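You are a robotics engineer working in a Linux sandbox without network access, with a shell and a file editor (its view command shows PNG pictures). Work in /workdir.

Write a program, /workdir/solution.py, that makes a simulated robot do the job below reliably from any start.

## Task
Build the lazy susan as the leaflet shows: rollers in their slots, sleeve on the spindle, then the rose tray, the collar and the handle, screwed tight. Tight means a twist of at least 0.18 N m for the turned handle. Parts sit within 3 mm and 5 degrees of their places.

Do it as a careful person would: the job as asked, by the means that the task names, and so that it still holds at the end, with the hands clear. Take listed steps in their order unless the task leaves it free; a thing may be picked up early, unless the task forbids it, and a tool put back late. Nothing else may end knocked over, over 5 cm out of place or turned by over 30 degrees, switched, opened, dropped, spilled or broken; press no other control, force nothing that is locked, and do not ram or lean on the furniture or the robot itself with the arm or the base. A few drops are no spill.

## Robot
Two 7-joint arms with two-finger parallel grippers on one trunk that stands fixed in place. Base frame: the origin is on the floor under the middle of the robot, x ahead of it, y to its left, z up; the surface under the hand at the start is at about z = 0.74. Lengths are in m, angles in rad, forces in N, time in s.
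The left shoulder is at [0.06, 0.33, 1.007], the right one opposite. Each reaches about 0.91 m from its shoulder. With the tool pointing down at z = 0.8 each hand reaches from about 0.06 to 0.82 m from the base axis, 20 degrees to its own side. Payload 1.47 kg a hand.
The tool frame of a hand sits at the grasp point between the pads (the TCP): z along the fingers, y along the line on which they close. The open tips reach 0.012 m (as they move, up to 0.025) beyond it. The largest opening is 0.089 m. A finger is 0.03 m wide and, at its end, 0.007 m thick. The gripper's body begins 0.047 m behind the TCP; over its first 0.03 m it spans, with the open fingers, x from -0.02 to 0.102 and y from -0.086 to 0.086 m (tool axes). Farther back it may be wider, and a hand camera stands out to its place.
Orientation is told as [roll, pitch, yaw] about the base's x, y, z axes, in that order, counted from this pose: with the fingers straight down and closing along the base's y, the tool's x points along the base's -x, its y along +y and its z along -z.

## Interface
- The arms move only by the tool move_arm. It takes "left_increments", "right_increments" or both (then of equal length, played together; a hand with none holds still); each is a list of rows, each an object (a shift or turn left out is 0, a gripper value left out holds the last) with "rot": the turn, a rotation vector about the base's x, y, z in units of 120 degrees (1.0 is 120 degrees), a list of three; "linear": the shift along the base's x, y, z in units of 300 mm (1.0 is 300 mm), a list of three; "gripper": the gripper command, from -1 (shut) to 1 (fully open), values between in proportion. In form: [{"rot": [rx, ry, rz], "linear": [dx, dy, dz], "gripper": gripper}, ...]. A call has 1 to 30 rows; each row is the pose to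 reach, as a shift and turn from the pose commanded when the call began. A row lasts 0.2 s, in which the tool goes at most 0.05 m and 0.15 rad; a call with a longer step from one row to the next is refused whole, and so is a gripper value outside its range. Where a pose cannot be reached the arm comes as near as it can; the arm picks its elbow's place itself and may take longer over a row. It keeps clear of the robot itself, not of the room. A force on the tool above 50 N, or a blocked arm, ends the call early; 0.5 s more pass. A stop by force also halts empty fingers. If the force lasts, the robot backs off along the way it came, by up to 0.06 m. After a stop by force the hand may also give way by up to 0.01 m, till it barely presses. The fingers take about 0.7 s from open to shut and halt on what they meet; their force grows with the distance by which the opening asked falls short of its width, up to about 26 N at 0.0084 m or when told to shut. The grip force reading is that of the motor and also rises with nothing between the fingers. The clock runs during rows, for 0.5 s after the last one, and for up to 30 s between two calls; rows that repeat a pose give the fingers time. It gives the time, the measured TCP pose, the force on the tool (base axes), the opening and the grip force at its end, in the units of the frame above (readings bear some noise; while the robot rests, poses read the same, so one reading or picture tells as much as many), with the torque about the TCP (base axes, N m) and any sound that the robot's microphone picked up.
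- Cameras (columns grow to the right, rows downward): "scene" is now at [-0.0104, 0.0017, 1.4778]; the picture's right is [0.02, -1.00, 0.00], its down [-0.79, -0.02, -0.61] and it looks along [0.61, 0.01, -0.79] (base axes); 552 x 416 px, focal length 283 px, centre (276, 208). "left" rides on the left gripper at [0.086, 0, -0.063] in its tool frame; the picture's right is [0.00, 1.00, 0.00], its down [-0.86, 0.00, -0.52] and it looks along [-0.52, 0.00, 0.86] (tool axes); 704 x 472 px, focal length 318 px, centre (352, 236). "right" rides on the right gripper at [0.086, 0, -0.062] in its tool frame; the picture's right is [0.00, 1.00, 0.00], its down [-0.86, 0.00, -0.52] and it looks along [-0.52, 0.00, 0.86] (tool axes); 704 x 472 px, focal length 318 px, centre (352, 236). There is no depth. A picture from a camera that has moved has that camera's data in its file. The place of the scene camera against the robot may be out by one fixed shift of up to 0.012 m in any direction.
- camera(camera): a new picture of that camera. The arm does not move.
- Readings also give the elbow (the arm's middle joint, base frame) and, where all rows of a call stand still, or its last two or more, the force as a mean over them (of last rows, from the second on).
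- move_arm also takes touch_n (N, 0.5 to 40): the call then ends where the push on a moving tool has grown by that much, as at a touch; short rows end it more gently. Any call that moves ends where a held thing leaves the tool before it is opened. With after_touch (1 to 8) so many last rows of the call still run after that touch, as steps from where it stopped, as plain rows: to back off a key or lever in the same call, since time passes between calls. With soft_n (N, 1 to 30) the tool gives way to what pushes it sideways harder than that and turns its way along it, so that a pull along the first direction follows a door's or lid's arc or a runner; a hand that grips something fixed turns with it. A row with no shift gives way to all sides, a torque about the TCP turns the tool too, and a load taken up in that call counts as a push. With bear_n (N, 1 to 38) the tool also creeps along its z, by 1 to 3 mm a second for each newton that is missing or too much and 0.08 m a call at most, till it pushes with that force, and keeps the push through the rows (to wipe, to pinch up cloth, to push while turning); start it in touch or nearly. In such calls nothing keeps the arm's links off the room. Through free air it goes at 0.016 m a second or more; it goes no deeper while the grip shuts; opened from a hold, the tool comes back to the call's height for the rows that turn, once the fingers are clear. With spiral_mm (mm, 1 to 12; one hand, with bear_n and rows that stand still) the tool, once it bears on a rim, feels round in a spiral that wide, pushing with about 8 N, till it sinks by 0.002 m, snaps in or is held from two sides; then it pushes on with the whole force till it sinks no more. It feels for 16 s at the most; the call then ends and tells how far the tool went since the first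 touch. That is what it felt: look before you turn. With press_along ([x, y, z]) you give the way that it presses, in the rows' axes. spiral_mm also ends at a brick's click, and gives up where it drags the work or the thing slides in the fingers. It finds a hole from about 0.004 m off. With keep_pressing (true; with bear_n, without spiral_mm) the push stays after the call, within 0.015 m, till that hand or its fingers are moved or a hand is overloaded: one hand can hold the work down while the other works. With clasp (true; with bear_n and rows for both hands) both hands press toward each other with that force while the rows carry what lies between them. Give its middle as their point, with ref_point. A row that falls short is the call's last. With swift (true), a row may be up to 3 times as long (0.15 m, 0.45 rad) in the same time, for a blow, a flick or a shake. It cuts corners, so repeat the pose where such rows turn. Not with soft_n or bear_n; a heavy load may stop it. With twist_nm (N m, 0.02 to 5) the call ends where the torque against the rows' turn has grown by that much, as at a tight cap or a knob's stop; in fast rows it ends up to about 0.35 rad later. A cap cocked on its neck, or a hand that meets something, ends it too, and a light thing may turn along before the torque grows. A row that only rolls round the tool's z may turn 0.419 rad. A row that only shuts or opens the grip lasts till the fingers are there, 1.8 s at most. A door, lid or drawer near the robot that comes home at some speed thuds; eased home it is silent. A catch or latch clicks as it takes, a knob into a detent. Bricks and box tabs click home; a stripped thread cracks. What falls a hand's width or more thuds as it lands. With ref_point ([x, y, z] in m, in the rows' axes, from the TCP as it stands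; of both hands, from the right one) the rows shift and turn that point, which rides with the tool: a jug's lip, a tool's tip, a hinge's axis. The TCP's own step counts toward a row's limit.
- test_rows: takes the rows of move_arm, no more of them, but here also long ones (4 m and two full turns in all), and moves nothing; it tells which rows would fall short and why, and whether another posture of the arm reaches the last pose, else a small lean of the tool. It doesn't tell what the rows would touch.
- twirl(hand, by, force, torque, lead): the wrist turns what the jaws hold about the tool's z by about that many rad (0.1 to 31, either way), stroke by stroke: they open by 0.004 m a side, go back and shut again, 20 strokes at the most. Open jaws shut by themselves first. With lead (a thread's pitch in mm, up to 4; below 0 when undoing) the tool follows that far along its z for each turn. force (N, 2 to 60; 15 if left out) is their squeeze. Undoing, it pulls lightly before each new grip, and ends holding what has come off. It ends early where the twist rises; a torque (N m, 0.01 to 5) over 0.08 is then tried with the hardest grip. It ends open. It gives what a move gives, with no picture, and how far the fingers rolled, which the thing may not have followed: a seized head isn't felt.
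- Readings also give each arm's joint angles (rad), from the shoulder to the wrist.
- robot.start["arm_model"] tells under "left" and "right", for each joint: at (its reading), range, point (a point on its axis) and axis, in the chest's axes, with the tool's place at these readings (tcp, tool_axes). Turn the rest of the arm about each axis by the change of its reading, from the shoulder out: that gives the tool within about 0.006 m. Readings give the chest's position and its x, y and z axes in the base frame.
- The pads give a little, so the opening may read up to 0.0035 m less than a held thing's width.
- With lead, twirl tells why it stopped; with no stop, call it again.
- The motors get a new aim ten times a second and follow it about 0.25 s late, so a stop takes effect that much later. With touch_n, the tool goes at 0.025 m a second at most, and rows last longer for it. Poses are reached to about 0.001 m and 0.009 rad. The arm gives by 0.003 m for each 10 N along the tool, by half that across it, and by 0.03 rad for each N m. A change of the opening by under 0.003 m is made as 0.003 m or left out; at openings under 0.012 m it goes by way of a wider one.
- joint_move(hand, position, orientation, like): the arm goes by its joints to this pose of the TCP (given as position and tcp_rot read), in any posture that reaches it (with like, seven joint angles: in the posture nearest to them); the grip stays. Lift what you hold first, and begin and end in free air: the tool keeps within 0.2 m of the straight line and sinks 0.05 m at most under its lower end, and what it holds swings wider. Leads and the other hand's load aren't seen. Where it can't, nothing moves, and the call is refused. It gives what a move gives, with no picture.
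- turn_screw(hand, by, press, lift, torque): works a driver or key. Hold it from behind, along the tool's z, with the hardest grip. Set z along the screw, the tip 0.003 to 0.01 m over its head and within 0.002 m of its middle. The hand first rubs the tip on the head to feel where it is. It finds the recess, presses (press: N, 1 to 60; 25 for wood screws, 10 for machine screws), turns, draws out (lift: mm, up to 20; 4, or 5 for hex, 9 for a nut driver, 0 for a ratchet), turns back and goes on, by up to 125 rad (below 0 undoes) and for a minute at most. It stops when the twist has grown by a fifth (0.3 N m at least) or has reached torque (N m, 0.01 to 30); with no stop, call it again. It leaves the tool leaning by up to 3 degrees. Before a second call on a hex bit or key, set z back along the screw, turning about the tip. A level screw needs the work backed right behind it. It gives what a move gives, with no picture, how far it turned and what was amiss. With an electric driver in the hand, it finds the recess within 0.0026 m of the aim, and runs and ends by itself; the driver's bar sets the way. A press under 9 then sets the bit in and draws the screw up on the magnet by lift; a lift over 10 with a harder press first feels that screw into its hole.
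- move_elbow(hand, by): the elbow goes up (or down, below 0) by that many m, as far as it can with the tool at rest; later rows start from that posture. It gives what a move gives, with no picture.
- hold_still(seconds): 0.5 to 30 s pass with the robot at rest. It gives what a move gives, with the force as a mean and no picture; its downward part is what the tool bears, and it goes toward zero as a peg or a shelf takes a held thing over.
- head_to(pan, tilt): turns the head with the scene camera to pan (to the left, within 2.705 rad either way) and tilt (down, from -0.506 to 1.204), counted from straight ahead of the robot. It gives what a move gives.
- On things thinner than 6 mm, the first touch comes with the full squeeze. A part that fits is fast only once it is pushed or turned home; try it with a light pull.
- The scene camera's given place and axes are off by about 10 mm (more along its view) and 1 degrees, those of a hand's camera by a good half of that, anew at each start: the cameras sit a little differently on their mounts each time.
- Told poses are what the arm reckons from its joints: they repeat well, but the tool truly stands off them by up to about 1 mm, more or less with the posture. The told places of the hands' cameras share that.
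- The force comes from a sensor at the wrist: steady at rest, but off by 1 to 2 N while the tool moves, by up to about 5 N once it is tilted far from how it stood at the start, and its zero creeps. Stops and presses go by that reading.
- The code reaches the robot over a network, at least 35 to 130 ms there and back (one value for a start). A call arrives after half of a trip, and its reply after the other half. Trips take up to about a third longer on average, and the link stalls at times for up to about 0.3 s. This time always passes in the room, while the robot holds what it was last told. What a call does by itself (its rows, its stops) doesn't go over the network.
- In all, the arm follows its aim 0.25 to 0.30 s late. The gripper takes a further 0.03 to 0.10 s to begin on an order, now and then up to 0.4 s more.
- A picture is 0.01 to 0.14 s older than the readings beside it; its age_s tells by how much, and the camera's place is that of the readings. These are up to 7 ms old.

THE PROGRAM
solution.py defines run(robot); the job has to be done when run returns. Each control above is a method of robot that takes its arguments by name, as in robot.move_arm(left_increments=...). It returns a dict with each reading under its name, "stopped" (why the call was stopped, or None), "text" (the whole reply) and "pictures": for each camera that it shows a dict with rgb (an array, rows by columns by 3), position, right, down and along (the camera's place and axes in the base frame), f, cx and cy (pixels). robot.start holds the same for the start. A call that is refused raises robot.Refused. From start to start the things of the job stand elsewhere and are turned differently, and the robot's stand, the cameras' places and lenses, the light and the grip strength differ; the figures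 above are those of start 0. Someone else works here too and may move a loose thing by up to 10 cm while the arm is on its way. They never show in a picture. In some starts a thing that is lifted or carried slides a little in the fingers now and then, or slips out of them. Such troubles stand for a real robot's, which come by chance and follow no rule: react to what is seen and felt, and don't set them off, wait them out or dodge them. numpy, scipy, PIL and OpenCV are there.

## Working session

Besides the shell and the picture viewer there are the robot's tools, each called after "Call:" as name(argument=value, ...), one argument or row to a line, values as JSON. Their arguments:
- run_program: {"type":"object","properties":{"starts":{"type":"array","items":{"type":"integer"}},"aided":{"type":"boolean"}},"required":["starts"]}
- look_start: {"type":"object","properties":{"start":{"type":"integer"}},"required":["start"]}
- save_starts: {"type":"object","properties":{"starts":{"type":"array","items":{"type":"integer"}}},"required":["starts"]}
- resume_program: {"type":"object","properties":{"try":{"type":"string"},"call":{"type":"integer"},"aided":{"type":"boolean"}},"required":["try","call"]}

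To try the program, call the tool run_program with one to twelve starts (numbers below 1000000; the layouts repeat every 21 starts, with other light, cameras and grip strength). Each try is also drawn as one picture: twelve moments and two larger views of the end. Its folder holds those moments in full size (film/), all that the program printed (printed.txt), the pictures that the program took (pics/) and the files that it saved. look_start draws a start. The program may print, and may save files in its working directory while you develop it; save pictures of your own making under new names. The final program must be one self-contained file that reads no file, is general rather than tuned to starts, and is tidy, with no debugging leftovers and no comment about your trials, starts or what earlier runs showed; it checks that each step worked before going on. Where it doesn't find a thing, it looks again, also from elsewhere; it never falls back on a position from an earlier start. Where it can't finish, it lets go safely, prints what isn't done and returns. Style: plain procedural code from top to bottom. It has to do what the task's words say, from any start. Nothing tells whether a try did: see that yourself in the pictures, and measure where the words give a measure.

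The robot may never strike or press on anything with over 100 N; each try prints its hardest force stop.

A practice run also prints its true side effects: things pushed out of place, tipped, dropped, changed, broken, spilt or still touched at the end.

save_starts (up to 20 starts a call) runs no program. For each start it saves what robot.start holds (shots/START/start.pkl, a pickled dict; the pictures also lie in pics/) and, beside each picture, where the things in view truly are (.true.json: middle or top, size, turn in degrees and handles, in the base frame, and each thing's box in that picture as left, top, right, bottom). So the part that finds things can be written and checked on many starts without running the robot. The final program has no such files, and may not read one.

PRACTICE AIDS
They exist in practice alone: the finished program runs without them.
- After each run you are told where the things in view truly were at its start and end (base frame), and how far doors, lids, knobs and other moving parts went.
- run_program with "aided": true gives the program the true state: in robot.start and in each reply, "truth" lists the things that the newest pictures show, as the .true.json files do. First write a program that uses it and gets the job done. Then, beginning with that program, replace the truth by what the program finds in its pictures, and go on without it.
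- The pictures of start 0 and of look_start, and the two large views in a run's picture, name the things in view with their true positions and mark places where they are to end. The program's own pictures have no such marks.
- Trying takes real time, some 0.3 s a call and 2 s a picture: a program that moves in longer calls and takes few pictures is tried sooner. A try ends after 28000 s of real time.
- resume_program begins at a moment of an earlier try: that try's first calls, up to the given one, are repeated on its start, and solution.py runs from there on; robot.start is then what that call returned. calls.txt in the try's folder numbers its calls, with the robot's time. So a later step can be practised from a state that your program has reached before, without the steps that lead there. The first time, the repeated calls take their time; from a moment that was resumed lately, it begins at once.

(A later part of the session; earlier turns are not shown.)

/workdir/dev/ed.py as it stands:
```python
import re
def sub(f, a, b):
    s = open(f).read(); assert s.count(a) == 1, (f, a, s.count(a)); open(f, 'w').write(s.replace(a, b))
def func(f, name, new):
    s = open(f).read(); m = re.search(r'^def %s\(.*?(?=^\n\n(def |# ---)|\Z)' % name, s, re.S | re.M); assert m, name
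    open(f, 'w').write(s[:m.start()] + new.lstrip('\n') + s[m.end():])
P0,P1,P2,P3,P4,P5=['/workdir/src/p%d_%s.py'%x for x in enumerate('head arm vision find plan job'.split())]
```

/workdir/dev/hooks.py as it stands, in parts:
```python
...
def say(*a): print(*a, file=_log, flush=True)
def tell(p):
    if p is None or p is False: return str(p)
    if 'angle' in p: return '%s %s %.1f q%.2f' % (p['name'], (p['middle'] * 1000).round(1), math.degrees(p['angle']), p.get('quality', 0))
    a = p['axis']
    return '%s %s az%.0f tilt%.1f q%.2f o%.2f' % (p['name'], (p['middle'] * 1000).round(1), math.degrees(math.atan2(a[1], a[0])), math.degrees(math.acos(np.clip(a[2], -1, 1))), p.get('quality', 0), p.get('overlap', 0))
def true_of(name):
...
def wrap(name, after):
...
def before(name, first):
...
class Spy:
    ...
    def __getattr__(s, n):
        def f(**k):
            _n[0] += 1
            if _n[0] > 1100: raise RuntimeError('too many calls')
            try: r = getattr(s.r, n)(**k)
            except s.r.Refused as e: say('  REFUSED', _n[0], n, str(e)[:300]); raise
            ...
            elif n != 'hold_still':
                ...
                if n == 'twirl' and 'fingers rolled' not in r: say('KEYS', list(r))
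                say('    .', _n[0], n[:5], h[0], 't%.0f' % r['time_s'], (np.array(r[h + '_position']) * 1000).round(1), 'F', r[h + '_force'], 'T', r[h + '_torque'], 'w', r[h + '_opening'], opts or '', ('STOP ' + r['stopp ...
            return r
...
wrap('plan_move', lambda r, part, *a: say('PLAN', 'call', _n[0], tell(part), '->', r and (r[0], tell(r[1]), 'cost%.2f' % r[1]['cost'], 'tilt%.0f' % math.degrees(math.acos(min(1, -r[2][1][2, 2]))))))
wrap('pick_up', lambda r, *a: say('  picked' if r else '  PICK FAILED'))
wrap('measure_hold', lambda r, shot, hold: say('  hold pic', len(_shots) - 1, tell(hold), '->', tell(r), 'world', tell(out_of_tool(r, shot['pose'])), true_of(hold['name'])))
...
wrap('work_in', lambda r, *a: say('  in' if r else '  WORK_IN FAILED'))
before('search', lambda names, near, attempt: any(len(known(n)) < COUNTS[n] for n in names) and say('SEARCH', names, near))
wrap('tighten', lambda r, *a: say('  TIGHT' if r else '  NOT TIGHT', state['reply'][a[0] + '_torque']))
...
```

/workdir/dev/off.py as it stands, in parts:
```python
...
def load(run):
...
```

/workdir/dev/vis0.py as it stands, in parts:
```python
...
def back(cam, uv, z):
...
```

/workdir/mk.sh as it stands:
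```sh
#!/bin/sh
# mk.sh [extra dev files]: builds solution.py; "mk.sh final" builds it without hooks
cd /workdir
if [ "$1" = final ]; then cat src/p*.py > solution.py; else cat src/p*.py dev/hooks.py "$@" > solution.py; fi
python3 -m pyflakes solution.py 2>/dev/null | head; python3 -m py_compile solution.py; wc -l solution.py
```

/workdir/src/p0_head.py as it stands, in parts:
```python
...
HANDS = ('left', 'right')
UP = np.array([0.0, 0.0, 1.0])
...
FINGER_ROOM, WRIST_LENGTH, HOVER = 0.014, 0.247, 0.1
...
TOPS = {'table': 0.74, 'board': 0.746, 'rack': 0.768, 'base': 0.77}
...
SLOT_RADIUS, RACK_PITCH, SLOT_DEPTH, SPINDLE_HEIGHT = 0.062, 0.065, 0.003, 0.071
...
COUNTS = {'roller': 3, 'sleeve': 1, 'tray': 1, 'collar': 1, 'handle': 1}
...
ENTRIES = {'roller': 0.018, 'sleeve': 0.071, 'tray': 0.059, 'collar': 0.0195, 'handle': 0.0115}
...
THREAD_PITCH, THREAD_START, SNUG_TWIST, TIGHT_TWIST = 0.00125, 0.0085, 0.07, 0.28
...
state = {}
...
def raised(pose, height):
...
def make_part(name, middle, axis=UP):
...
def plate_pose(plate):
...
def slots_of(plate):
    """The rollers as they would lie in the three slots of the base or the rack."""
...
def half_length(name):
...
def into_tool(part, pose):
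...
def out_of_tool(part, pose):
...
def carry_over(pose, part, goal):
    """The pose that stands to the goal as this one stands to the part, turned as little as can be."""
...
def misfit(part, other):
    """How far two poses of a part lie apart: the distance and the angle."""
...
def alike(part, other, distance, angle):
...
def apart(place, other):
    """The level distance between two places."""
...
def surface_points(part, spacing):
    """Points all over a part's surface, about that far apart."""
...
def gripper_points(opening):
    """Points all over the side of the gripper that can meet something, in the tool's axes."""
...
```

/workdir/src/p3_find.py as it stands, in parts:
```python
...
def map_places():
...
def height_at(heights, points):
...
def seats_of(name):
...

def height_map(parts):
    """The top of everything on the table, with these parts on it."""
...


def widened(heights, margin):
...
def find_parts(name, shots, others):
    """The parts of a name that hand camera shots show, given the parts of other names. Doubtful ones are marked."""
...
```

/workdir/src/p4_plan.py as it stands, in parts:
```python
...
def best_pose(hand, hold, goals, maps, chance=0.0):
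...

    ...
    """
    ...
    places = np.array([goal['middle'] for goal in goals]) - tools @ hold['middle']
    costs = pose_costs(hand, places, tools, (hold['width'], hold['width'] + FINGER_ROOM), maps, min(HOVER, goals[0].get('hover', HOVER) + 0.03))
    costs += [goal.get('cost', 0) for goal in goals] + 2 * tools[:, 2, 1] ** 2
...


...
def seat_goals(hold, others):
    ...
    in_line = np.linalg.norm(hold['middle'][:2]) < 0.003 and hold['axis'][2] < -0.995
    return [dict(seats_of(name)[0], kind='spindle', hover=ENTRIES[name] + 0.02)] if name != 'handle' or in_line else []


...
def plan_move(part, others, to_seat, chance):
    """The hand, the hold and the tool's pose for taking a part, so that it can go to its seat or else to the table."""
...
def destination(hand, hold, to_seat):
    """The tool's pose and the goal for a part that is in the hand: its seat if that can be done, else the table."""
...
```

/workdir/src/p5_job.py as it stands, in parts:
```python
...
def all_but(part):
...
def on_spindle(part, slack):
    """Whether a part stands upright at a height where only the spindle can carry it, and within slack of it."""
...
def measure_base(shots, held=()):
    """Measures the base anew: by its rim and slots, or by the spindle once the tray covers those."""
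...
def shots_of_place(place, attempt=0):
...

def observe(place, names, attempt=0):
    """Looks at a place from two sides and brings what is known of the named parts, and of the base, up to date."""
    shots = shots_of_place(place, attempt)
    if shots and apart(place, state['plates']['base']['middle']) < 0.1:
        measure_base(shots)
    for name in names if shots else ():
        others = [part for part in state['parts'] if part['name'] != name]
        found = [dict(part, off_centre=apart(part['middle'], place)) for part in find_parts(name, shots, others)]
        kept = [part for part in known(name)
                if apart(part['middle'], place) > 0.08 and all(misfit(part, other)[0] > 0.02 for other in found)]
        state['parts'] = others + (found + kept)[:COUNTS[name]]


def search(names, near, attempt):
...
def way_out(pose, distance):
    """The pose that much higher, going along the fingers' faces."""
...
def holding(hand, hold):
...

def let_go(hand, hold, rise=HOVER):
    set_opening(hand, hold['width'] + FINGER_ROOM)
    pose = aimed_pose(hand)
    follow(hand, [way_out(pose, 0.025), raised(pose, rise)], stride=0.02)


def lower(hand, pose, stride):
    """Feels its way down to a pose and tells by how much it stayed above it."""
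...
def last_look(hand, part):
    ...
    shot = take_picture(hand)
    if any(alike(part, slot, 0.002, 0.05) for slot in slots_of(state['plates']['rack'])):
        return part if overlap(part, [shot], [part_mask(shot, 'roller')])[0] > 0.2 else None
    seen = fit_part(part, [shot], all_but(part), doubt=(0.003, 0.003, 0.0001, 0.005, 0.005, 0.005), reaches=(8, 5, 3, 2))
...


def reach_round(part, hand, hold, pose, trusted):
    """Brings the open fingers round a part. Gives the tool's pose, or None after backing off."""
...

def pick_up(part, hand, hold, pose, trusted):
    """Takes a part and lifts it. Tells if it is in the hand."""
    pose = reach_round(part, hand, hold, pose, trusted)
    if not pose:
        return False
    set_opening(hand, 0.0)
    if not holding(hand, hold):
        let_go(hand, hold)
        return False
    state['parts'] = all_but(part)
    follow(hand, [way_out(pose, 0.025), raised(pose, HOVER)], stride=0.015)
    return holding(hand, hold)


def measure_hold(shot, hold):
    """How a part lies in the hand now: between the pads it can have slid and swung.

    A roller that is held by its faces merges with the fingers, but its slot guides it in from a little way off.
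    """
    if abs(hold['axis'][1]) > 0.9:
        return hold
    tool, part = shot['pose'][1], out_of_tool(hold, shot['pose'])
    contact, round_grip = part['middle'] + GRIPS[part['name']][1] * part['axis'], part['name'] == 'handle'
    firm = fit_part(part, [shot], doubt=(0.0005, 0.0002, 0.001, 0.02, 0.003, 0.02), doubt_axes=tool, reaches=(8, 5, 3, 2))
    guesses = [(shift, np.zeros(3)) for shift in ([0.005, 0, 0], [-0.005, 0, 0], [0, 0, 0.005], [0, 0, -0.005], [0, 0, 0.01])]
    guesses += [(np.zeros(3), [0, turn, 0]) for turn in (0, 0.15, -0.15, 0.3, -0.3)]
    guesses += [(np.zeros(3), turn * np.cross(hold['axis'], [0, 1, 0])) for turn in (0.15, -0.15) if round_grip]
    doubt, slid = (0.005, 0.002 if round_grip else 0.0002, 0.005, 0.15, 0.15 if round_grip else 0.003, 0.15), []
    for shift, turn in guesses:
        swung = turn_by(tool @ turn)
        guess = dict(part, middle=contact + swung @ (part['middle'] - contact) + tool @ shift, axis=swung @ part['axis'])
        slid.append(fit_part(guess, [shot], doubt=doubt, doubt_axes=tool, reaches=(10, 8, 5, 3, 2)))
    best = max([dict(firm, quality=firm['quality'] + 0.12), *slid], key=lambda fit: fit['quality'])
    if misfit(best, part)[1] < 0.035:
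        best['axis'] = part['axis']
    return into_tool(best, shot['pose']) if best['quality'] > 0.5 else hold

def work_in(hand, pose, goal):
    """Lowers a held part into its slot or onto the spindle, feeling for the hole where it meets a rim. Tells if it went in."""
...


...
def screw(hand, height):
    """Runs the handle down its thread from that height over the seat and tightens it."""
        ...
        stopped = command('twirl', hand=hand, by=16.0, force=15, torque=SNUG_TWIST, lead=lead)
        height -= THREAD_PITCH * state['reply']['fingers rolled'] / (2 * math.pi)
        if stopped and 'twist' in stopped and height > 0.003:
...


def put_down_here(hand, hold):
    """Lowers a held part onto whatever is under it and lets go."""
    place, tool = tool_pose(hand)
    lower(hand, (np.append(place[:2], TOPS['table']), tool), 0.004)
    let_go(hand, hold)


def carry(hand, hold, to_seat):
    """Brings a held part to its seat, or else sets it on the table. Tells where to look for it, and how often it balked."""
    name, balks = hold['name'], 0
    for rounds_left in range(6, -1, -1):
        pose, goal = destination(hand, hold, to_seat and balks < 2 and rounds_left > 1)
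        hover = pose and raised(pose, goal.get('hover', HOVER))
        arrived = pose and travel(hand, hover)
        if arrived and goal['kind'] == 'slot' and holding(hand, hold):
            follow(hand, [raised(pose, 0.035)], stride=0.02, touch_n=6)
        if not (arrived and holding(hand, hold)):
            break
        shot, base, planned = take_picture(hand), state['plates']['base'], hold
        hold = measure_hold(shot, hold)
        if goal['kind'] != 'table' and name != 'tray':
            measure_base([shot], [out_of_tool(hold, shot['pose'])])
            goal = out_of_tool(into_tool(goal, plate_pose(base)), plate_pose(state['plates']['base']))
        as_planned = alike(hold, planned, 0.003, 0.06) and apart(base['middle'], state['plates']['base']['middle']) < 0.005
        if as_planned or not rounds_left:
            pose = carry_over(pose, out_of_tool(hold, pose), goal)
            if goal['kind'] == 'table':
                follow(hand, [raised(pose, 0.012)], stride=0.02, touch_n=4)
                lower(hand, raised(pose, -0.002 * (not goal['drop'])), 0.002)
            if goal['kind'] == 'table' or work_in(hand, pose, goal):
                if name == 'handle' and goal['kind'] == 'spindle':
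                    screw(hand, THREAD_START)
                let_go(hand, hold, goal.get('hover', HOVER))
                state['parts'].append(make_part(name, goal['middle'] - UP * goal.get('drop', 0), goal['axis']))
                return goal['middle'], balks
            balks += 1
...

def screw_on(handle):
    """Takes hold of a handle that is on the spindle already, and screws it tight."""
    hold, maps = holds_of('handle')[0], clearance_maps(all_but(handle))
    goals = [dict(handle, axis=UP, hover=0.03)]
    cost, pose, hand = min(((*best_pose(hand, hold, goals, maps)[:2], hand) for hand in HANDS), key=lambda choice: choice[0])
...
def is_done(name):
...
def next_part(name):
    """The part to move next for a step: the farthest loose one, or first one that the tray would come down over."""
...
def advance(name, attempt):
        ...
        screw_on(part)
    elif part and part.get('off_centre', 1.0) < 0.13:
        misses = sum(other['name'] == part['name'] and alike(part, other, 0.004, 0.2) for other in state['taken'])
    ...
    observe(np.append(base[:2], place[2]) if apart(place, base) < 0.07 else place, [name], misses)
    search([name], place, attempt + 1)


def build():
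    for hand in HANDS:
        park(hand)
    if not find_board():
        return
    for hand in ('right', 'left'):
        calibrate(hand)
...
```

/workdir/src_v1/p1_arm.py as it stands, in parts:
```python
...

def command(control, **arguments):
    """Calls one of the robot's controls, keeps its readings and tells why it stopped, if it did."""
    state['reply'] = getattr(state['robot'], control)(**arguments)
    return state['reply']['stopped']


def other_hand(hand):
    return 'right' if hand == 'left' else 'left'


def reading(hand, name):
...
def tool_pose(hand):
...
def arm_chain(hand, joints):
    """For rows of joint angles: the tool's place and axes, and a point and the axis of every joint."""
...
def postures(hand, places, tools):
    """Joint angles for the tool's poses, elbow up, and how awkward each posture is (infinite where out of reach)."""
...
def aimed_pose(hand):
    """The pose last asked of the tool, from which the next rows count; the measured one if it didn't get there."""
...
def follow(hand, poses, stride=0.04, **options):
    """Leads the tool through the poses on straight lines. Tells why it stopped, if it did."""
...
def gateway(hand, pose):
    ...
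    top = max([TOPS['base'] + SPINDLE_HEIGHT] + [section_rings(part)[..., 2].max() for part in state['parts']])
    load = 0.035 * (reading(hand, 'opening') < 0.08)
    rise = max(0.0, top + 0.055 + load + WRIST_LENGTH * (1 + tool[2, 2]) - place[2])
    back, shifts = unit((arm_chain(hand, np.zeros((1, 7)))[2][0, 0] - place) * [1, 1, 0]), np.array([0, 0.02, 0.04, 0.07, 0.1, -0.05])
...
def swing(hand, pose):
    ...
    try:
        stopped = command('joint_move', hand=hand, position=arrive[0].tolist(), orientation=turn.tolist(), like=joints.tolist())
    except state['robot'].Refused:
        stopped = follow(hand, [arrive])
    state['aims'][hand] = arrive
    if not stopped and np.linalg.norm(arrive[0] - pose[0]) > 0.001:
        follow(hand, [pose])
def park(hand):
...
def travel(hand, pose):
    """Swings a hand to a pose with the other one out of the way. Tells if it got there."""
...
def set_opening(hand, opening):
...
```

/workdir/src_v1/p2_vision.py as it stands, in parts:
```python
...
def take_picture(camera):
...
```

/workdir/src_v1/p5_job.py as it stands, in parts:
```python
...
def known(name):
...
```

```bash
cd /workdir && export OMP_NUM_THREADS=1 && (nohup sh -c 'for n in collar sleeve handle roller; do echo == $n; python3 dev/t9.py $n runs/015_start1 runs/015_start2 runs/015_start3 runs/015_start4 runs/015_start5 runs/015_start6 runs/015_start7 runs/015_start8 runs/015_start9 runs/015_start10 runs/015_start11 runs/015_start12 runs/014*; done' > /tmp/t9_all.txt 2>&1 &) ; ls shots; python3 - <<'E'
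import pickle,glob,json,numpy as np
np.set_printoptions(precision=2,suppress=True,linewidth=200)
for n in range(21):
    try: s=pickle.load(open(f'shots/{n}/start.pkl','rb'))
    except Exception as e: print(n,'none'); continue
    t=json.load(open(glob.glob(f'shots/{n}/pics/*scene*.true.json')[0]))
    t=t if isinstance(t,list) else t.get('things',t)
    b=[x for x in t if 'board' in x['name']]
    print(n,'L',np.array(s['left_position']),np.array(s['left_joint angles']),np.array(s['left_elbow']),'R',np.array(s['right_position']),np.array(s['right_joint angles'])[:3], np.array(b[0]['centre']) if b else '')
E
```

```text
0
1
10
11
12
13
14
15
16
17
18
19
2
20
3
4
5
6
7
8
9
0 L [0.45 0.11 1.02] [ 0.57 -0.1  -0.05  2.   -0.01  1.24 -2.62] [0.08 0.32 1.3 ] R [ 0.5  -0.27  0.99] [ 1.4  -0.32 -1.15] [0.66 0.06 0.75]
1 L [0.41 0.22 1.02] [ 0.66 -0.39 -0.29  2.24 -0.11  1.27 -2.72] [0.02 0.38 1.3 ] R [ 0.44 -0.14  1.05] [ 1.46 -0.29 -0.87] [0.61 0.1  0.75]
2 L [0.4  0.24 1.06] [ 0.63 -0.46 -0.28  2.19 -0.13  1.4  -2.75] [0.   0.39 1.29] R [ 0.45 -0.12  1.  ] [ 0.73 -0.13 -0.23] [0.6  0.21 0.75]
3 L [0.39 0.24 1.09] [ 1.45 -0.76 -0.79  2.09 -0.51  1.63 -2.35] [0.08 0.51 1.25] R [ 0.38 -0.1   1.08] [ 0.84 -0.29 -0.18] [0.65 0.2  0.75]
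4 L [0.48 0.23 1.  ] [ 1.39 -0.32 -1.03  2.09 -0.29  1.23 -2.66] [0.09 0.4  1.29] R [ 0.41 -0.21  1.08] [ 1.39 -0.57 -0.79] [0.61 0.11 0.75]
5 L [0.4  0.23 1.03] [ 0.65 -0.43 -0.29  2.25 -0.13  1.31 -2.73] [0.01 0.39 1.29] R [ 0.38 -0.1   1.07] [ 0.85 -0.3  -0.2 ] [0.6  0.15 0.75]
6 L [0.44 0.16 1.01] [ 0.69 -0.22 -0.24  2.15 -0.06  1.21 -2.66] [0.06 0.35 1.3 ] R [ 0.44 -0.14  0.99] [ 1.27 -0.23 -0.75] [0.61 0.14 0.75]
7 L [0.43 0.17 1.02] [ 0.69 -0.26 -0.25  2.14 -0.07  1.25 -2.68] [0.05 0.36 1.3 ] R [ 0.44 -0.67  1.04] [-0.48  0.13 -0.26] [0.65 0.1  0.75]
8 L [0.42 0.2  1.08] [ 0.66 -0.36 -0.26  2.06 -0.09  1.43 -2.71] [0.03 0.37 1.3 ] R [ 0.35 -0.17  1.1 ] [ 1.05 -0.55 -0.4 ] [0.65 0.1  0.75]
9 L [0.54 0.31 1.02] [ 1.83 -0.67 -1.42  1.82 -0.66  1.46 -2.61] [0.16 0.49 1.24] R [ 0.43 -0.18  1.08] [ 1.45 -0.46 -0.84] [0.61 0.15 0.75]
10 L [0.4  0.24 1.06] [ 1.43 -0.77 -0.81  2.18 -0.53  1.55 -2.35] [0.07 0.51 1.24] R [ 0.38 -0.09  1.09] [ 0.82 -0.25 -0.14] [0.6  0.26 0.75]
11 L [0.45 0.09 1.01] [ 0.5  -0.06  0.05  1.98  0.    1.22 -2.6 ] [0.09 0.31 1.3 ] R [ 0.46 -0.36  1.03] [-1.32 -0.56  1.  ] [0.7  0.05 0.75]
12 L [0.36 0.15 1.1 ] [ 1.07 -0.46 -0.4   2.07 -0.18  1.5  -2.42] [0.04 0.42 1.29] R [ 0.42 -0.19  1.02] [ 1.42 -0.5  -0.87] 
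13 L [0.44 0.14 1.  ] [ 0.7  -0.16 -0.22  2.13 -0.04  1.17 -2.65] [0.07 0.34 1.3 ] R [ 0.49 -0.22  1.  ] [ 1.78 -0.64 -1.24] [0.61 0.14 0.75]
14 L [0.42 0.2  1.04] [ 0.67 -0.36 -0.28  2.19 -0.1   1.3  -2.71] [0.02 0.38 1.3 ] R [ 0.44 -0.15  1.05] [ 1.45 -0.35 -0.87] [0.6  0.16 0.75]
15 L [0.39 0.26 1.1 ] [ 1.04 -0.61 -0.57  2.1  -0.31  1.57 -2.58] [0.02 0.46 1.27] R [ 0.44 -0.13  1.  ] [ 0.83 -0.14 -0.32] [0.6  0.21 0.75]
16 L [0.37 0.13 1.08] [ 1.06 -0.41 -0.39  2.08 -0.15  1.45 -2.42] [0.04 0.4  1.29] R [ 0.49 -0.32  1.02] [ 1.29 -0.38 -1.11] [0.6  0.11 0.75]
17 L [0.42 0.2  1.03] [ 0.67 -0.35 -0.28  2.21 -0.1   1.28 -2.71] [0.03 0.37 1.3 ] R [ 0.43 -0.17  1.06] [ 1.48 -0.43 -0.87] [0.65 0.21 0.75]
18 L [0.42 0.18 1.  ] [ 0.67 -0.29 -0.26  2.22 -0.08  1.2  -2.69] [0.04 0.36 1.3 ] R [ 0.42 -0.19  1.02] [ 1.42 -0.49 -0.86] [0.7  0.1  0.75]
19 L [0.45 0.1  1.04] [ 0.48 -0.1   0.04  1.94  0.01  1.29 -2.62] [0.08 0.32 1.3 ] R [ 0.43 -0.18  1.01] [ 1.44 -0.45 -0.89] [0.65 0.12 0.75]
20 L [0.35 0.16 1.1 ] [ 0.91 -0.5  -0.29  2.11 -0.14  1.51 -2.48] [0.01 0.41 1.29] R [ 0.45 -0.11  1.01] [ 0.63 -0.11 -0.12] [0.6  0.15 0.75]
```

View /workdir/start0/pics/000_scene.png

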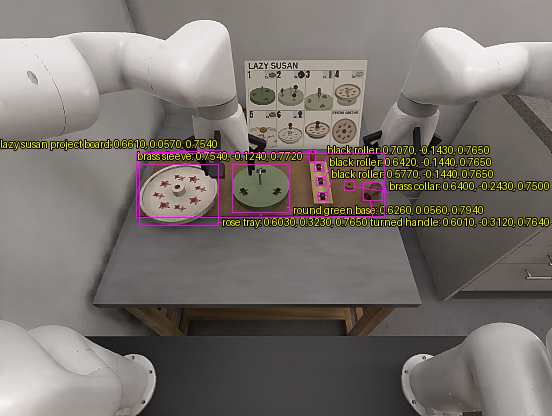

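```bash
cd /workdir && grep -n "STOP" runs/015_*/log.txt | grep -v "twist\|touch\|sank\|felt" | cut -c1-260 | head -50
```

```text
runs/015_start10/log.txt:333:    . 295 move_ l t466 [ 602.7  -32.5 1031.7] F [0.6, 0.2, 0.6] T [0.05, 0.0, -0.09] w 0.0  STOP stopped in row 4 (left hand): the held thing left the tool; the commanded pose is now the measured one 
runs/015_start10/log.txt:334:    . 296 joint l t467 [ 603.6  -31.5 1031.5] F [0.2, 1.2, 0.5] T [-0.03, -0.03, -0.02] w 0.0  STOP stopped (left hand): the held thing left the tool; the commanded pose is now the measured one 
runs/015_start11/log.txt:172:    . 164 move_ r t278 [ 794.2 -222.8  845.7] F [-0.8, -0.4, -0.1] T [0.04, -0.12, 0.02] w 0.0  STOP stopped in row 4 (right hand): the held thing left the tool; the commanded pose is now the measured one 
runs/015_start3/log.txt:256:    . 234 move_ l t351 [653.6 213.5 931.8] F [-0.1, -0.5, -0.1] T [0.08, -0.02, 0.0] w 0.0  STOP stopped in row 2 (left hand): the held thing left the tool; the commanded pose is now the measured one 
runs/015_start3/log.txt:275:    . 251 move_ l t376 [614.1 193.6 897.2] F [0.5, -0.6, 0.6] T [0.11, 0.08, 0.03] w 0.0  STOP stopped in row 7 (left hand): the held thing left the tool; the commanded pose is now the measured one 
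runs/015_start4/log.txt:1:    . 1 joint l t2 [ 447.3  247.5 1009.7] F [0.0, 0.0, -0.1] T [0.0, -0.01, 0.0] w 0.0888  STOP stopped (left hand): the arm was blocked; the commanded pose is now the measured one 
runs/015_start4/log.txt:5:    . 5 joint l t8 [ 441.9  247.4 1011.8] F [0.0, -0.2, 0.1] T [0.04, 0.01, -0.01] w 0.0888  STOP stopped (left hand): the arm was blocked (forearm on something outside); the commanded pose is now the measured one 
runs/015_start4/log.txt:345:    . 312 move_ l t503 [388.  -90.7 864.6] F [0.4, -0.1, 0.6] T [0.0, 0.05, 0.01] w 0.0  STOP stopped in row 6 (left hand): the held thing left the tool; the commanded pose is now the measured one 
runs/015_start9/log.txt:1:    . 1 joint l t1 [ 527.4  315.2 1025.6] F [0.2, 0.6, 0.3] T [-0.08, 0.03, -0.01] w 0.0888  STOP stopped (left hand): the arm was blocked (forearm on something outside); the commanded pose is now the measured one 
runs/015_start9/log.txt:5:    . 5 joint l t7 [ 523.9  315.3 1027.2] F [0.5, 0.0, -0.1] T [0.0, 0.07, 0.0] w 0.0888  STOP stopped (left hand): the arm was blocked (forearm on something outside); the commanded pose is now the measured one 
```

```bash
cd /workdir; cat /tmp/t9_all.txt; sed -n 322,340p runs/015_start10/log.txt | cut -c1-230; echo; sed -n 165,180p runs/015_start11/log.txt | cut -c1-230; echo; sed -n 246,282p runs/015_start3/log.txt | cut -c1-230
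```

```text
== collar
015_start1 12 collar [211.  64.   8.] t90/0 s1.16 v2 SURE MISSED [0.545, -0.05, 0.75] t0
015_start3 44 collar [-2.  1. -3.] t0/180 s1.62 v2 SURE
== sleeve
015_start5 12 sleeve [ 6.  6. -6.] t4/0 s1.55 v0 SURE
015_start7 12 sleeve [-86. -68. -20.] t82/0 s1.02 v0
== handle
    . 285 joint l t450 [603.3 -31.8 997.3] F [0.5, 0.3, 0.2] T [0.01, 0.0, -0.08] w 0.0888   
    . 286 move_ l t451 [602.4 -32.4 882.6] F [0.5, 0.2, 0.9] T [0.08, -0.01, -0.09] w 0.0888   
    . 287 move_ l t452 [602.7 -31.9 883.4] F [0.6, 0.2, 0.9] T [0.09, -0.01, -0.09] w 0.0529   
    . 288 move_ l t455 [590.8 -26.3 831.7] F [0.5, 0.4, 1.2] T [0.11, -0.01, -0.08] w 0.0529 {'touch_n': 6}  
    . pic 50 left call 290
  refit handle [598.5 -52.2 763.8] az66 tilt82.5 q0.85 o0.72 -> handle [598.2 -52.3 763.8] az67 tilt82.5 q0.88 o0.72  TRUE [598, -52, 764] y-45 t83
    . 291 move_ l t458 [596.6 -29.8 806.7] F [0.5, 0.4, 1.1] T [0.09, -0.02, -0.08] w 0.0529 {'touch_n': 4}  
    . 292 move_ l t460 [602.4 -32.3 782.5] F [0.5, 0.3, 0.5] T [0.05, -0.01, -0.08] w 0.0529 {'touch_n': 4}  
    . 293 move_ l t461 [602.7 -32.6 783.4] F [-0.2, 0.3, 2.8] T [0.06, 0.0, -0.07] w 0.0392   
    . 294 move_ l t464 [602.6 -32.2 883.2] F [0.6, 0.4, 0.2] T [0.02, 0.0, -0.09] w 0.0392   
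  picked
    . 295 move_ l t466 [ 602.7  -32.5 1031.7] F [0.6, 0.2, 0.6] T [0.05, 0.0, -0.09] w 0.0  STOP stopped in row 4 (left hand): the held thing left the tool; the commanded pose is now the measured one 
    . 296 joint l t467 [ 603.6  -31.5 1031.5] F [0.2, 1.2, 0.5] T [-0.03, -0.03, -0.02] w 0.0  STOP stopped (left hand): the held thing left the tool; the commanded pose is now the measured one 
    . 297 joint l t469 [602.6 -93.6 930.2] F [0.6, 0.3, 0.3] T [-0.05, 0.08, 0.0] w 0.0   
    . 298 move_ l t471 [603.  -93.7 898.3] F [0.8, 0.3, 0.2] T [-0.05, 0.11, 0.0] w 0.0   
    . 299 move_ l t473 [603.  -93.5 897.1] F [0.5, 0.2, 0.1] T [-0.04, 0.07, 0.0] w 0.0888   
    . pic 51 left call 301
  found handle pic 51 ['handle [735.2  51.4 764.5] az-91 tilt76.5 q0.57 o0.31']  TRUE [779, -11, 767] y-66 t125
    . 302 joint l t477 [676.4  35.9 896.6] F [0.2, 0.2, 0.0] T [-0.04, 0.03, 0.01] w 0.0888   

    . 157 move_ r t268 [ 793.7 -223.5  897. ] F [-0.4, -0.1, 0.5] T [-0.01, -0.03, 0.02] w 0.0316   
    . 158 move_ r t270 [ 793.7 -223.4  847. ] F [-0.7, -0.1, -0.1] T [0.01, -0.1, 0.01] w 0.0316 {'touch_n': 6}  
    . pic 29 right call 160
  refit sleeve [ 797.6 -222.9  771.7] az16 tilt0.0 q0.98 o0.00 -> sleeve [ 797.2 -222.5  771.7] az-124 tilt0.0 q0.85 o0.00  TRUE [797, -222, 772] y142 t0
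    . 161 move_ r t274 [ 793.2 -223.6  822.5] F [-0.6, -0.1, 0.2] T [0.0, -0.09, 0.0] w 0.0316 {'touch_n': 4}  
    . 162 move_ r t276 [ 793.6 -223.4  797.1] F [-0.4, -0.1, 0.1] T [0.0, -0.06, 0.02] w 0.0316 {'touch_n': 4}  
    . 163 move_ r t277 [ 793.6 -223.3  797.3] F [-0.4, -0.2, 0.3] T [0.02, -0.07, 0.02] w 0.0177   
    . 164 move_ r t278 [ 794.2 -222.8  845.7] F [-0.8, -0.4, -0.1] T [0.04, -0.12, 0.02] w 0.0  STOP stopped in row 4 (right hand): the held thing left the tool; the commanded pose is now the measured one 
  PICK FAILED
    . 165 move_ r t280 [ 793.6 -222.8  940.3] F [-0.5, -0.1, 0.5] T [0.01, -0.07, 0.02] w 0.0   
    . 166 joint r t283 [ 741.7 -187.7  943. ] F [0.0, -0.1, -0.2] T [0.0, -0.02, 0.02] w 0.0   
    . 167 move_ r t284 [ 741.8 -188.5  895.5] F [-0.5, 0.0, -0.2] T [-0.01, -0.09, 0.01] w 0.0   
    . 168 move_ r t286 [ 741.9 -188.3  895.7] F [-0.4, -0.1, 0.3] T [0.0, -0.05, 0.02] w 0.0887   
    . pic 30 right call 170
    . 171 move_ r t288 [ 741.4 -188.5  907.5] F [-0.5, -0.3, 0.0] T [0.02, -0.08, 0.01] w 0.0887   
    . 172 joint r t293 [ 741.5 -258.   908.3] F [-0.3, 0.0, 0.1] T [0.0, -0.02, 0.0] w 0.0887   

    . 227 move_ l t344 [579.8 -62.8 870.6] F [0.0, -0.6, -0.9] T [0.1, -0.01, 0.0] w 0.0333   
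  picked
    . 228 move_ l t345 [579.7 -62.5 931.2] F [-0.3, -0.4, -0.8] T [0.07, -0.07, 0.0] w 0.0333   
    . 229 joint l t346 [654.1 213.5 931.5] F [0.1, -0.2, -1.1] T [0.06, 0.01, -0.01] w 0.0329   
    . 230 move_ l t347 [654.  213.3 886.2] F [0.5, -0.3, 0.0] T [0.05, 0.05, 0.01] w 0.0329   
    . pic 42 left call 232
  refit collar [654.  213.4 865.3] az-79 tilt0.1 q0.00 o0.00 -> collar [654.3 212.9 863. ] az-103 tilt0.1 q0.59 o0.00  TRUE [655, 214, 862] y-69 t1
  hold pic 42 collar [ 0.   0.  20.9] az0 tilt180.0 q0.00 o0.00 -> collar [-0.7 -0.  25. ] az-70 tilt180.0 q0.72 o0.00 world collar [653.6 214.  861.2] az-79 tilt0.1 q0.72 o0.00  TRUE [655, 214, 862] y-69 t1
  base base [654.2 213.4 770.2] 79.3 q0.96  TRUE [655, 214, 794] y-11 t0
    . 233 move_ l t350 [654.  213.3 886.3] F [-0.1, -0.5, -0.8] T [0.07, -0.03, 0.01] w 0.0329   
    . 234 move_ l t351 [653.6 213.5 931.8] F [-0.1, -0.5, -0.1] T [0.08, -0.02, 0.0] w 0.0  STOP stopped in row 2 (left hand): the held thing left the tool; the commanded pose is now the measured one 
    . 235 joint l t352 [669.8 154.1 930.4] F [-0.2, -0.6, -0.1] T [0.1, -0.02, 0.0] w 0.0   
    . 236 move_ l t354 [670.2 154.  897.8] F [-0.2, -0.5, -0.4] T [0.07, -0.04, 0.0] w 0.0   
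    . 237 move_ l t356 [669.6 155.1 896.5] F [-0.2, -0.6, -0.1] T [0.1, -0.03, 0.0] w 0.0889   
    . pic 43 left call 239
    . 240 joint l t360 [712.9 229.7 896.3] F [0.0, -0.5, 0.0] T [0.07, -0.02, 0.0] w 0.0889   
    . pic 44 left call 242
  found tray pic 44 []  TRUE [655, 214, 801] y-37 t0
  base base [654.2 213.4 770.2] 79.3 q0.96  TRUE [655, 214, 794] y-11 t0
  found collar pic 44 ['collar [614.1 196.4 796.3] az-108 tilt0.0 q0.71 o0.00']  TRUE [616, 195, 799] y-85 t180
PLAN call 242 collar [614.1 196.4 796.3] az-108 tilt0.0 q0.71 o0.00 -> ('left', 'collar [ 0.   0.  20.9] az0 tilt180.0 q0.00 o0.00', 'cost0.00', 'tilt0')
    . 243 joint l t364 [613.9 196.3 918.2] F [-0.1, -0.7, 0.2] T [0.1, -0.02, 0.0] w 0.0889   
    . 244 move_ l t365 [613.7 196.3 917. ] F [0.1, -0.5, -0.3] T [0.08, 0.0, 0.0] w 0.0483   
    . 245 move_ l t368 [614.  196.4 867.5] F [-0.1, -0.5, -0.2] T [0.08, -0.02, 0.01] w 0.0483 {'touch_n': 6}  
    . pic 45 left call 247
  refit collar [614.1 196.4 796.3] az-108 tilt0.0 q0.71 o0.00 -> collar [613.8 193.7 796.3] az106 tilt0.0 q0.86 o0.00  TRUE [616, 195, 799] y-85 t180
    . 248 move_ l t371 [613.6 194.1 841.5] F [-0.2, -0.6, 0.0] T [0.09, -0.04, 0.01] w 0.0483 {'touch_n': 4}  
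    . 249 move_ l t373 [614.1 193.7 817.6] F [0.1, -0.6, 0.1] T [0.08, -0.02, 0.0] w 0.0483 {'touch_n': 4}  
    . 250 move_ l t375 [614.3 193.8 819.2] F [0.5, -0.3, 3.1] T [0.1, 0.0, 0.0] w 0.0333   
    . 251 move_ l t376 [614.1 193.6 897.2] F [0.5, -0.6, 0.6] T [0.11, 0.08, 0.03] w 0.0  STOP stopped in row 7 (left hand): the held thing left the tool; the commanded pose is now the measured one 
  PICK FAILED
    . 252 move_ l t377 [613.8 193.2 930.2] F [0.4, -0.8, -0.2] T [0.13, 0.07, 0.0] w 0.0   
    . 253 joint l t379 [685.2 266.7 931.3] F [0.0, -0.5, -0.3] T [0.08, -0.01, 0.01] w 0.0   
    . 254 move_ l t380 [684.4 265.9 923.8] F [0.0, -0.6, -0.1] T [0.1, -0.01, 0.01] w 0.0   
    . 255 move_ l t381 [684.4 266.  923.2] F [0.0, -0.5, -0.1] T [0.08, -0.01, 0.01] w 0.0889   
    . pic 46 left call 257
    . 258 joint l t385 [706.9 183.1 922.8] F [-0.1, -0.5, -0.4] T [0.08, -0.02, 0.01] w 0.0889   
```

```bash
cd /workdir && cp -r src src_v2 && python3 - <<'E'
exec(open('/workdir/dev/ed.py').read())
func(P1,'command','''
def command(control, **arguments):
    """Calls one of the robot's controls, keeps its readings and tells why it stopped or was refused, if it was."""
    try:
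        state['reply'] = getattr(state['robot'], control)(**arguments)
    except state['robot'].Refused:
        return 'refused'
    return state['reply']['stopped']
''')
sub(P1,'''    try:
        stopped = command('joint_move', hand=hand, position=arrive[0].tolist(), orientation=turn.tolist(), like=joints.tolist())
    except state['robot'].Refused:
        stopped = follow(hand, [arrive])
''','''    stopped = command('joint_move', hand=hand, position=arrive[0].tolist(), orientation=turn.tolist(), like=joints.tolist())
    if stopped == 'refused':
        stopped = follow(hand, [arrive])
''')
sub(P1,'''    load = 0.035 * (reading(hand, 'opening') < 0.08)
''','''    load = 0.035 * (reading(hand, 'opening') < 0.08)
''')
sub(P4,"maps, min(HOVER, goals[0].get('hover', HOVER) + 0.03))","maps, goals[0].get('rise', HOVER))")
sub(P4,"""    return [dict(seats_of(name)[0], kind='spindle', hover=ENTRIES[name] + 0.02)] if name != 'handle' or in_line else []""",
"""    hover = ENTRIES[name] + 0.02
    return [dict(seats_of(name)[0], kind='spindle', hover=hover, rise=hover)] if name != 'handle' or in_line else []""")

func(P5,'observe','''
def observe(place, names, attempt=0):
    """Looks at a place from two sides and brings what is known of the named parts, and of the base, up to date."""
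    shots = shots_of_place(place, attempt)
    if shots and apart(place, state['plates']['base']['middle']) < 0.1:
        measure_base(shots)
    for name in names if shots else ():
        others = [part for part in state['parts'] if part['name'] != name]
        found = [dict(part, centred=apart(part['middle'], place) < 0.07) for part in find_parts(name, shots, others)]
        kept = [part for part in known(name)
                if apart(part['middle'], place) > 0.08 and all(misfit(part, other)[0] > 0.02 for other in found)]
        state['parts'] = others + sorted(found + kept, key=lambda part: not part['sure'])[:COUNTS[name]]
''')
func(P5,'search','''
def search(name, near, attempt):
    """Looks over the table, from the given place outward, until all parts of that name have been seen beyond doubt."""
    board = state['plates']['board']['middle']
    places = [board + [ahead, aside, 0.015] for ahead in (-0.27, -0.08, 0.07) for aside in (-0.27, 0, 0.25)]
    for place in [near, *sorted(places, key=lambda place: apart(place, near))]:
        for glimpse in [part for part in known(name) if not part['sure'] and not part['centred']]:
            observe(glimpse['middle'], [name], attempt)
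        if sum(part['sure'] for part in known(name)) < COUNTS[name]:
            observe(place, [name], attempt)
''')
func(P5,'let_go','''
def let_go(hand, hold, rise=HOVER):
    set_opening(hand, max(hold['width'], min(reading(hand, 'opening'), hold['width'] + 0.02)) + FINGER_ROOM)
    back_off(hand, rise)
''')
sub(P5,'''def let_go(hand, hold, rise=HOVER):
    set_opening(hand, max(hold['width'], min(reading(hand, 'opening'), hold['width'] + 0.02)) + FINGER_ROOM)
    back_off(hand, rise)
''','''def back_off(hand, rise):
    pose = aimed_pose(hand)
    follow(hand, [way_out(pose, 0.025), raised(pose, rise)], stride=0.02)


def let_go(hand, hold, rise=HOVER):
    gripping = reading(hand, 'opening') > hold['width'] + 0.005 and state['shut'][hand]
    set_opening(hand, (reading(hand, 'opening') if gripping else hold['width']) + FINGER_ROOM)
    back_off(hand, rise)
''')
E
grep -n "let_go" src/p5_job.py
```

```text
146:def let_go(hand, hold, rise=HOVER):
180:    let_go(hand, hold, rise)
191:        let_go(hand, hold)
269:    let_go(hand, hold)
297:                let_go(hand, hold, goal.get('hover', HOVER))
314:        let_go(hand, hold, 0.03)
```

```bash
cd /workdir && python3 - <<'E'
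exec(open('/workdir/dev/ed.py').read())
sub(P5,'''def back_off(hand, rise):
    pose = aimed_pose(hand)
    follow(hand, [way_out(pose, 0.025), raised(pose, rise)], stride=0.02)


def let_go(hand, hold, rise=HOVER):
    gripping = reading(hand, 'opening') > hold['width'] + 0.005 and state['shut'][hand]
    set_opening(hand, (reading(hand, 'opening') if gripping else hold['width']) + FINGER_ROOM)
    back_off(hand, rise)
''','''def let_go(hand, hold, rise=HOVER):
    set_opening(hand, hold['width'] + FINGER_ROOM)
    pose = aimed_pose(hand)
    follow(hand, [way_out(pose, 0.025), raised(pose, rise)], stride=0.02)
''')
func(P5,'pick_up','''
def pick_up(part, hand, hold, pose, trusted):
    """Takes a part and lifts it a little. Tells if it is in the hand."""
    pose = reach_round(part, hand, hold, pose, trusted)
    if not pose:
        return False
    set_opening(hand, 0.0)
    if not holding(hand, hold):
        let_go(hand, hold)
        return False
    state['parts'] = all_but(part)
    follow(hand, [way_out(pose, 0.025)], stride=0.01)
    return True


def convey(hand, hold, pose):
    """Carries a held part to a pose, no higher than it takes to clear what may stand in the way."""
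    start, joints = aimed_pose(hand), reading(hand, 'joint angles')
    way = postures(hand, pose[0][None], pose[1][None])[0] - joints
    shares = np.linspace(0, 1, 2 + int(max(np.linalg.norm(pose[0] - start[0]) / 0.025, abs(way).max() / 0.12)))[:, None]
    places, tools = start[0] + shares * (pose[0] - start[0]), arm_chain(hand, joints + shares * way)[1]
    tools[0], tools[-1] = start[1], pose[1]
    floor = np.maximum(widened(height_map(state['parts']), 0.02) + 0.012, TOPS['board'] + 2 * half_length('handle') + 0.007)
    round_base = apart(map_places(), state['plates']['base']['middle']) < 0.11
    floor[round_base] = np.maximum(floor[round_base], TOPS['base'] + SPINDLE_HEIGHT + 0.008)
    load = places[:, None] + np.vstack([gripper_points(hold['width']), surface_points(hold, 0.006)]) @ tools.transpose(0, 2, 1)
    places = places + maximum_filter1d(np.maximum(0, (height_at(floor, load) - load[..., 2]).max(1)), 3)[:, None] * UP
    if np.isfinite(postures(hand, places, tools)[1]).all():
        stopped = follow(hand, list(zip(places, tools)), stride=0.03)
    else:
        stopped = follow(hand, [(places[0], tools[0])], stride=0.03) or not travel(hand, (places[-1], tools[-1]))
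    if not stopped and follow(hand, [pose], stride=0.02, touch_n=6):
        follow(hand, [raised(tool_pose(hand), 0.01)])
    return not stopped
''')
func(P5,'put_down_here','''
def put_down_here(hand, hold):
    """Lowers what is left in the hand, if anything, onto whatever is under it, and lets go."""
    place, tool = tool_pose(hand)
    if reading(hand, 'opening') > 0.002:
        lower(hand, (np.append(place[:2], TOPS['table']), tool), 0.004)
    let_go(hand, hold, 0.05)
''')
func(P5,'carry','''
def carry(hand, hold, to_seat):
    """Brings a held part to its seat, or else sets it on the table. Tells where to look for it, and how often it balked."""
    name, balks = hold['name'], 0
    for rounds_left in range(6, -1, -1):
        pose, goal = destination(hand, hold, to_seat and balks < 2 and rounds_left > 1)
        if not (pose and holding(hand, hold) and convey(hand, hold, raised(pose, goal['hover'])) and holding(hand, hold)):
            break
        shot, base, planned = take_picture(hand), state['plates']['base'], hold
        hold = measure_hold(shot, hold)
        if goal['kind'] != 'table' and name != 'tray':
            measure_base([shot], [out_of_tool(hold, shot['pose'])])
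            goal = out_of_tool(into_tool(goal, plate_pose(base)), plate_pose(state['plates']['base']))
        as_planned = alike(hold, planned, 0.003, 0.06) and apart(base['middle'], state['plates']['base']['middle']) < 0.005
        if as_planned or not rounds_left:
            pose = carry_over(pose, out_of_tool(hold, pose), goal)
            if set_down(hand, pose, goal) if goal['kind'] == 'table' else work_in(hand, pose, goal):
                if name == 'handle' and goal['kind'] == 'spindle':
                    screw(hand, THREAD_START)
                let_go(hand, hold, goal.get('rise', HOVER))
                placed = make_part(name, goal['middle'] - UP * goal.get('drop', 0), goal['axis'])
                state['parts'].append(dict(placed, sure=False, centred=False))
                return goal['middle'], balks
            balks += 1
            follow(hand, [(np.append(tool_pose(hand)[0][:2], pose[0][2] + goal['hover']), pose[1])], stride=0.01)
    put_down_here(hand, hold)
    return np.append(tool_pose(hand)[0][:2], TOPS['base']), balks
''')
sub(P5,'''def work_in(hand, pose, goal):''','''def set_down(hand, pose, goal):
    """Lowers a held part onto the table. Tells if it got there."""
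    follow(hand, [raised(pose, 0.012)], stride=0.02, touch_n=4)
    return lower(hand, raised(pose, -0.002 * (not goal['drop'])), 0.002) < 0.012


def work_in(hand, pose, goal):''')
sub(P5,"goals = [dict(handle, axis=UP, hover=0.03)]","goals = [dict(handle, axis=UP, rise=0.03)]")
sub(P5,"state['reply']['fingers rolled']","state['reply'].get('fingers rolled', 0)")
sub(P5,"elif part and part.get('off_centre', 1.0) < 0.13:","elif part and (part['centred'] or in_rack(part)):")
sub(P5,"    search([name], place, attempt + 1)","    search(name, place, attempt + 1)")
sub(P5,'''    if any(alike(part, slot, 0.002, 0.05) for slot in slots_of(state['plates']['rack'])):
''','''    if in_rack(part):
''')
sub(P3,'''def height_map(parts):''','''def in_rack(part):
    return part['name'] == 'roller' and any(alike(part, slot, 0.002, 0.05) for slot in slots_of(state['plates']['rack']))


def height_map(parts):''')
sub(P5,'''def build():
    for hand in HANDS:
        park(hand)
''','''def build():
    for hand in HANDS:
        # With the elbow up, the forearm stays off the walls on the way back.
        command('move_elbow', hand=hand, by=0.3)
        park(hand)
''')
E
sed -n '/^def advance/,/^def run/p' src/p5_job.py; cat /tmp/t9_all.txt
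```

```text
def advance(name, attempt):
    """One go at the step of that name, and a look at what came of it."""
    part, base = next_part(name), state['plates']['base']['middle']
    place, misses = part['middle'] if part else base, 0
    if part and part['name'] == 'handle' and on_spindle(part, 0.004):
        screw_on(part)
    elif part and (part['centred'] or in_rack(part)):
        misses = sum(other['name'] == part['name'] and alike(part, other, 0.004, 0.2) for other in state['taken'])
        state['taken'].append(dict(part))
        plan = plan_move(part, all_but(part), part['name'] == name, 0.3 * misses)
        if plan and pick_up(part, *plan, misses > 0):
            place, balks = carry(*plan[:2], part['name'] == name)
            if balks > 1:
                observe(base, ['roller', 'sleeve'] if name == 'tray' else [], attempt)
    name = part['name'] if part else name
    observe(np.append(base[:2], place[2]) if apart(place, base) < 0.07 else place, [name], misses)
    search(name, place, attempt + 1)


def build():
    for hand in HANDS:
        # With the elbow up, the forearm stays off the walls on the way back.
        command('move_elbow', hand=hand, by=0.3)
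        park(hand)
    if not find_board():
        return
    for hand in ('right', 'left'):
        calibrate(hand)
    if not find_plates():
        return
    board = state['plates']['board']['middle']
    observe(board + [-0.04, 0.26, 0.0], ['tray'])
    observe(board + [0.0, -0.25, 0.0], ['roller', 'sleeve', 'collar', 'handle'])
    attempts, fruitless = dict.fromkeys(COUNTS, 0), 0
    while fruitless < 3:
        name = next((name for name in COUNTS if not is_done(name)), None)
        if name is None or attempts[name] >= 7 + 3 * COUNTS[name]:
            return
        advance(name, attempts[name])
        attempts[name] += 1
        fruitless = fruitless + 1 if len(known(name)) < COUNTS[name] else 0


def run(robot):
== collar
015_start1 12 collar [211.  64.   8.] t90/0 s1.16 v2 SURE MISSED [0.545, -0.05, 0.75] t0
015_start3 44 collar [-2.  1. -3.] t0/180 s1.62 v2 SURE
== sleeve
015_start5 12 sleeve [ 6.  6. -6.] t4/0 s1.55 v0 SURE
015_start7 12 sleeve [-86. -68. -20.] t82/0 s1.02 v0
== handle
015_start7 56 handle [ 83. 457.   3.] t97/83 s0.83 v0
015_start8 49 handle MISSED [0.539, -0.313, 0.755] t66
015_start9 12 handle [-3.  0. -5.] t85/84 s1.03 v2
```

```bash
cd /workdir && python3 - <<'E'
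exec(open('/workdir/dev/ed.py').read())
sub(P5,"centred=apart(part['middle'], place) < 0.07)","centred=apart(part['middle'], place) < 0.08)")
func(P5,'advance','''
def look_after(name, place, attempt):
    """Looks for a part where it should be, and at what it or the hand may have disturbed there; then elsewhere."""
    base = state['plates']['base']['middle']
    if apart(place, base) < 0.07:
        observe(base + UP * (place - base)[2], ['roller', name] if name == 'sleeve' else [name], attempt)
    else:
        observe(place, [other for other in COUNTS if other == name or other != 'tray' and not is_done(other)], attempt)
    search(name, place, attempt + 1)


def advance(name, attempt):
    """One go at the step of that name, and a look at what came of it."""
    part = next_part(name)
    if not part:
        search(name, state['plates']['base']['middle'], attempt)
        return
    place, misses = part['middle'], 0
    if part['name'] == 'handle' and on_spindle(part, 0.004):
        screw_on(part)
    elif part['centred'] or in_rack(part):
        misses = sum(other['name'] == part['name'] and alike(part, other, 0.004, 0.2) for other in state['taken'])
        state['taken'].append(dict(part))
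        plan = plan_move(part, all_but(part), part['name'] == name, 0.3 * misses)
        if plan and pick_up(part, *plan, misses > 0):
            place, balks = carry(*plan[:2], part['name'] == name)
            if balks > 1:
                observe(state['plates']['base']['middle'], ['roller', 'sleeve'] if name == 'tray' else [], attempt)
    look_after(part['name'], place, misses)
''')
sub(P5,'''    observe(board + [0.0, -0.25, 0.0], ['roller', 'sleeve', 'collar', 'handle'])
''','''    observe(board + [0.0, -0.25, 0.0], ['roller', 'sleeve', 'collar', 'handle'])
    for name in COUNTS:
        search(name, board + [-0.04, 0.26 if name == 'tray' else -0.32, 0.0], 1)
''')
s=open('dev/hooks.py').read()
s=s.replace("before('search', lambda names, near, attempt: any(len(known(n)) < COUNTS[n] for n in names) and say('SEARCH', names, near))",
"before('search', lambda name, near, attempt: sum(p['sure'] for p in known(name)) < COUNTS[name] and say('SEARCH', name, near))")
s=s.replace("'w', r[h + '_opening'], opts","'w', r[h + '_opening'], 'J', np.round(r[h + '_joint angles'], 1)[[0, 1, 2, 6]], 'E%.2f' % r[h + '_elbow'][1], opts")
s=s.replace("""q%.2f o%.2f' % (p['name'], (p['middle'] * 1000).round(1), math.degrees(math.atan2(a[1], a[0])), math.degrees(math.acos(np.clip(a[2], -1, 1))), p.get('quality', 0), p.get('overlap', 0))""",
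"""q%.2f o%.2f' % (p['name'], (p['middle'] * 1000).round(1), math.degrees(math.atan2(a[1], a[0])), math.degrees(math.acos(np.clip(a[2], -1, 1))), p.get('quality', 0), p.get('score', 0)) + (' ?' if p.get('sure') is False else '')""")
s=s.replace("wrap('pick_up',","before('convey', lambda hand, hold, pose: say('  convey', (pose[0] * 1000).round(0)))\nbefore('put_down_here', lambda *a: say('  PUT DOWN HERE call', _n[0]))\nwrap('pick_up',")
open('dev/hooks.py','w').write(s)
E
./mk.sh; cat /tmp/t9_all.txt
```

```text
1527 solution.py
== collar
015_start1 12 collar [211.  64.   8.] t90/0 s1.16 v2 SURE MISSED [0.545, -0.05, 0.75] t0
015_start3 44 collar [-2.  1. -3.] t0/180 s1.62 v2 SURE
== sleeve
015_start5 12 sleeve [ 6.  6. -6.] t4/0 s1.55 v0 SURE
015_start7 12 sleeve [-86. -68. -20.] t82/0 s1.02 v0
== handle
015_start7 56 handle [ 83. 457.   3.] t97/83 s0.83 v0
015_start8 49 handle MISSED [0.539, -0.313, 0.755] t66
015_start9 12 handle [-3.  0. -5.] t85/84 s1.03 v2
```

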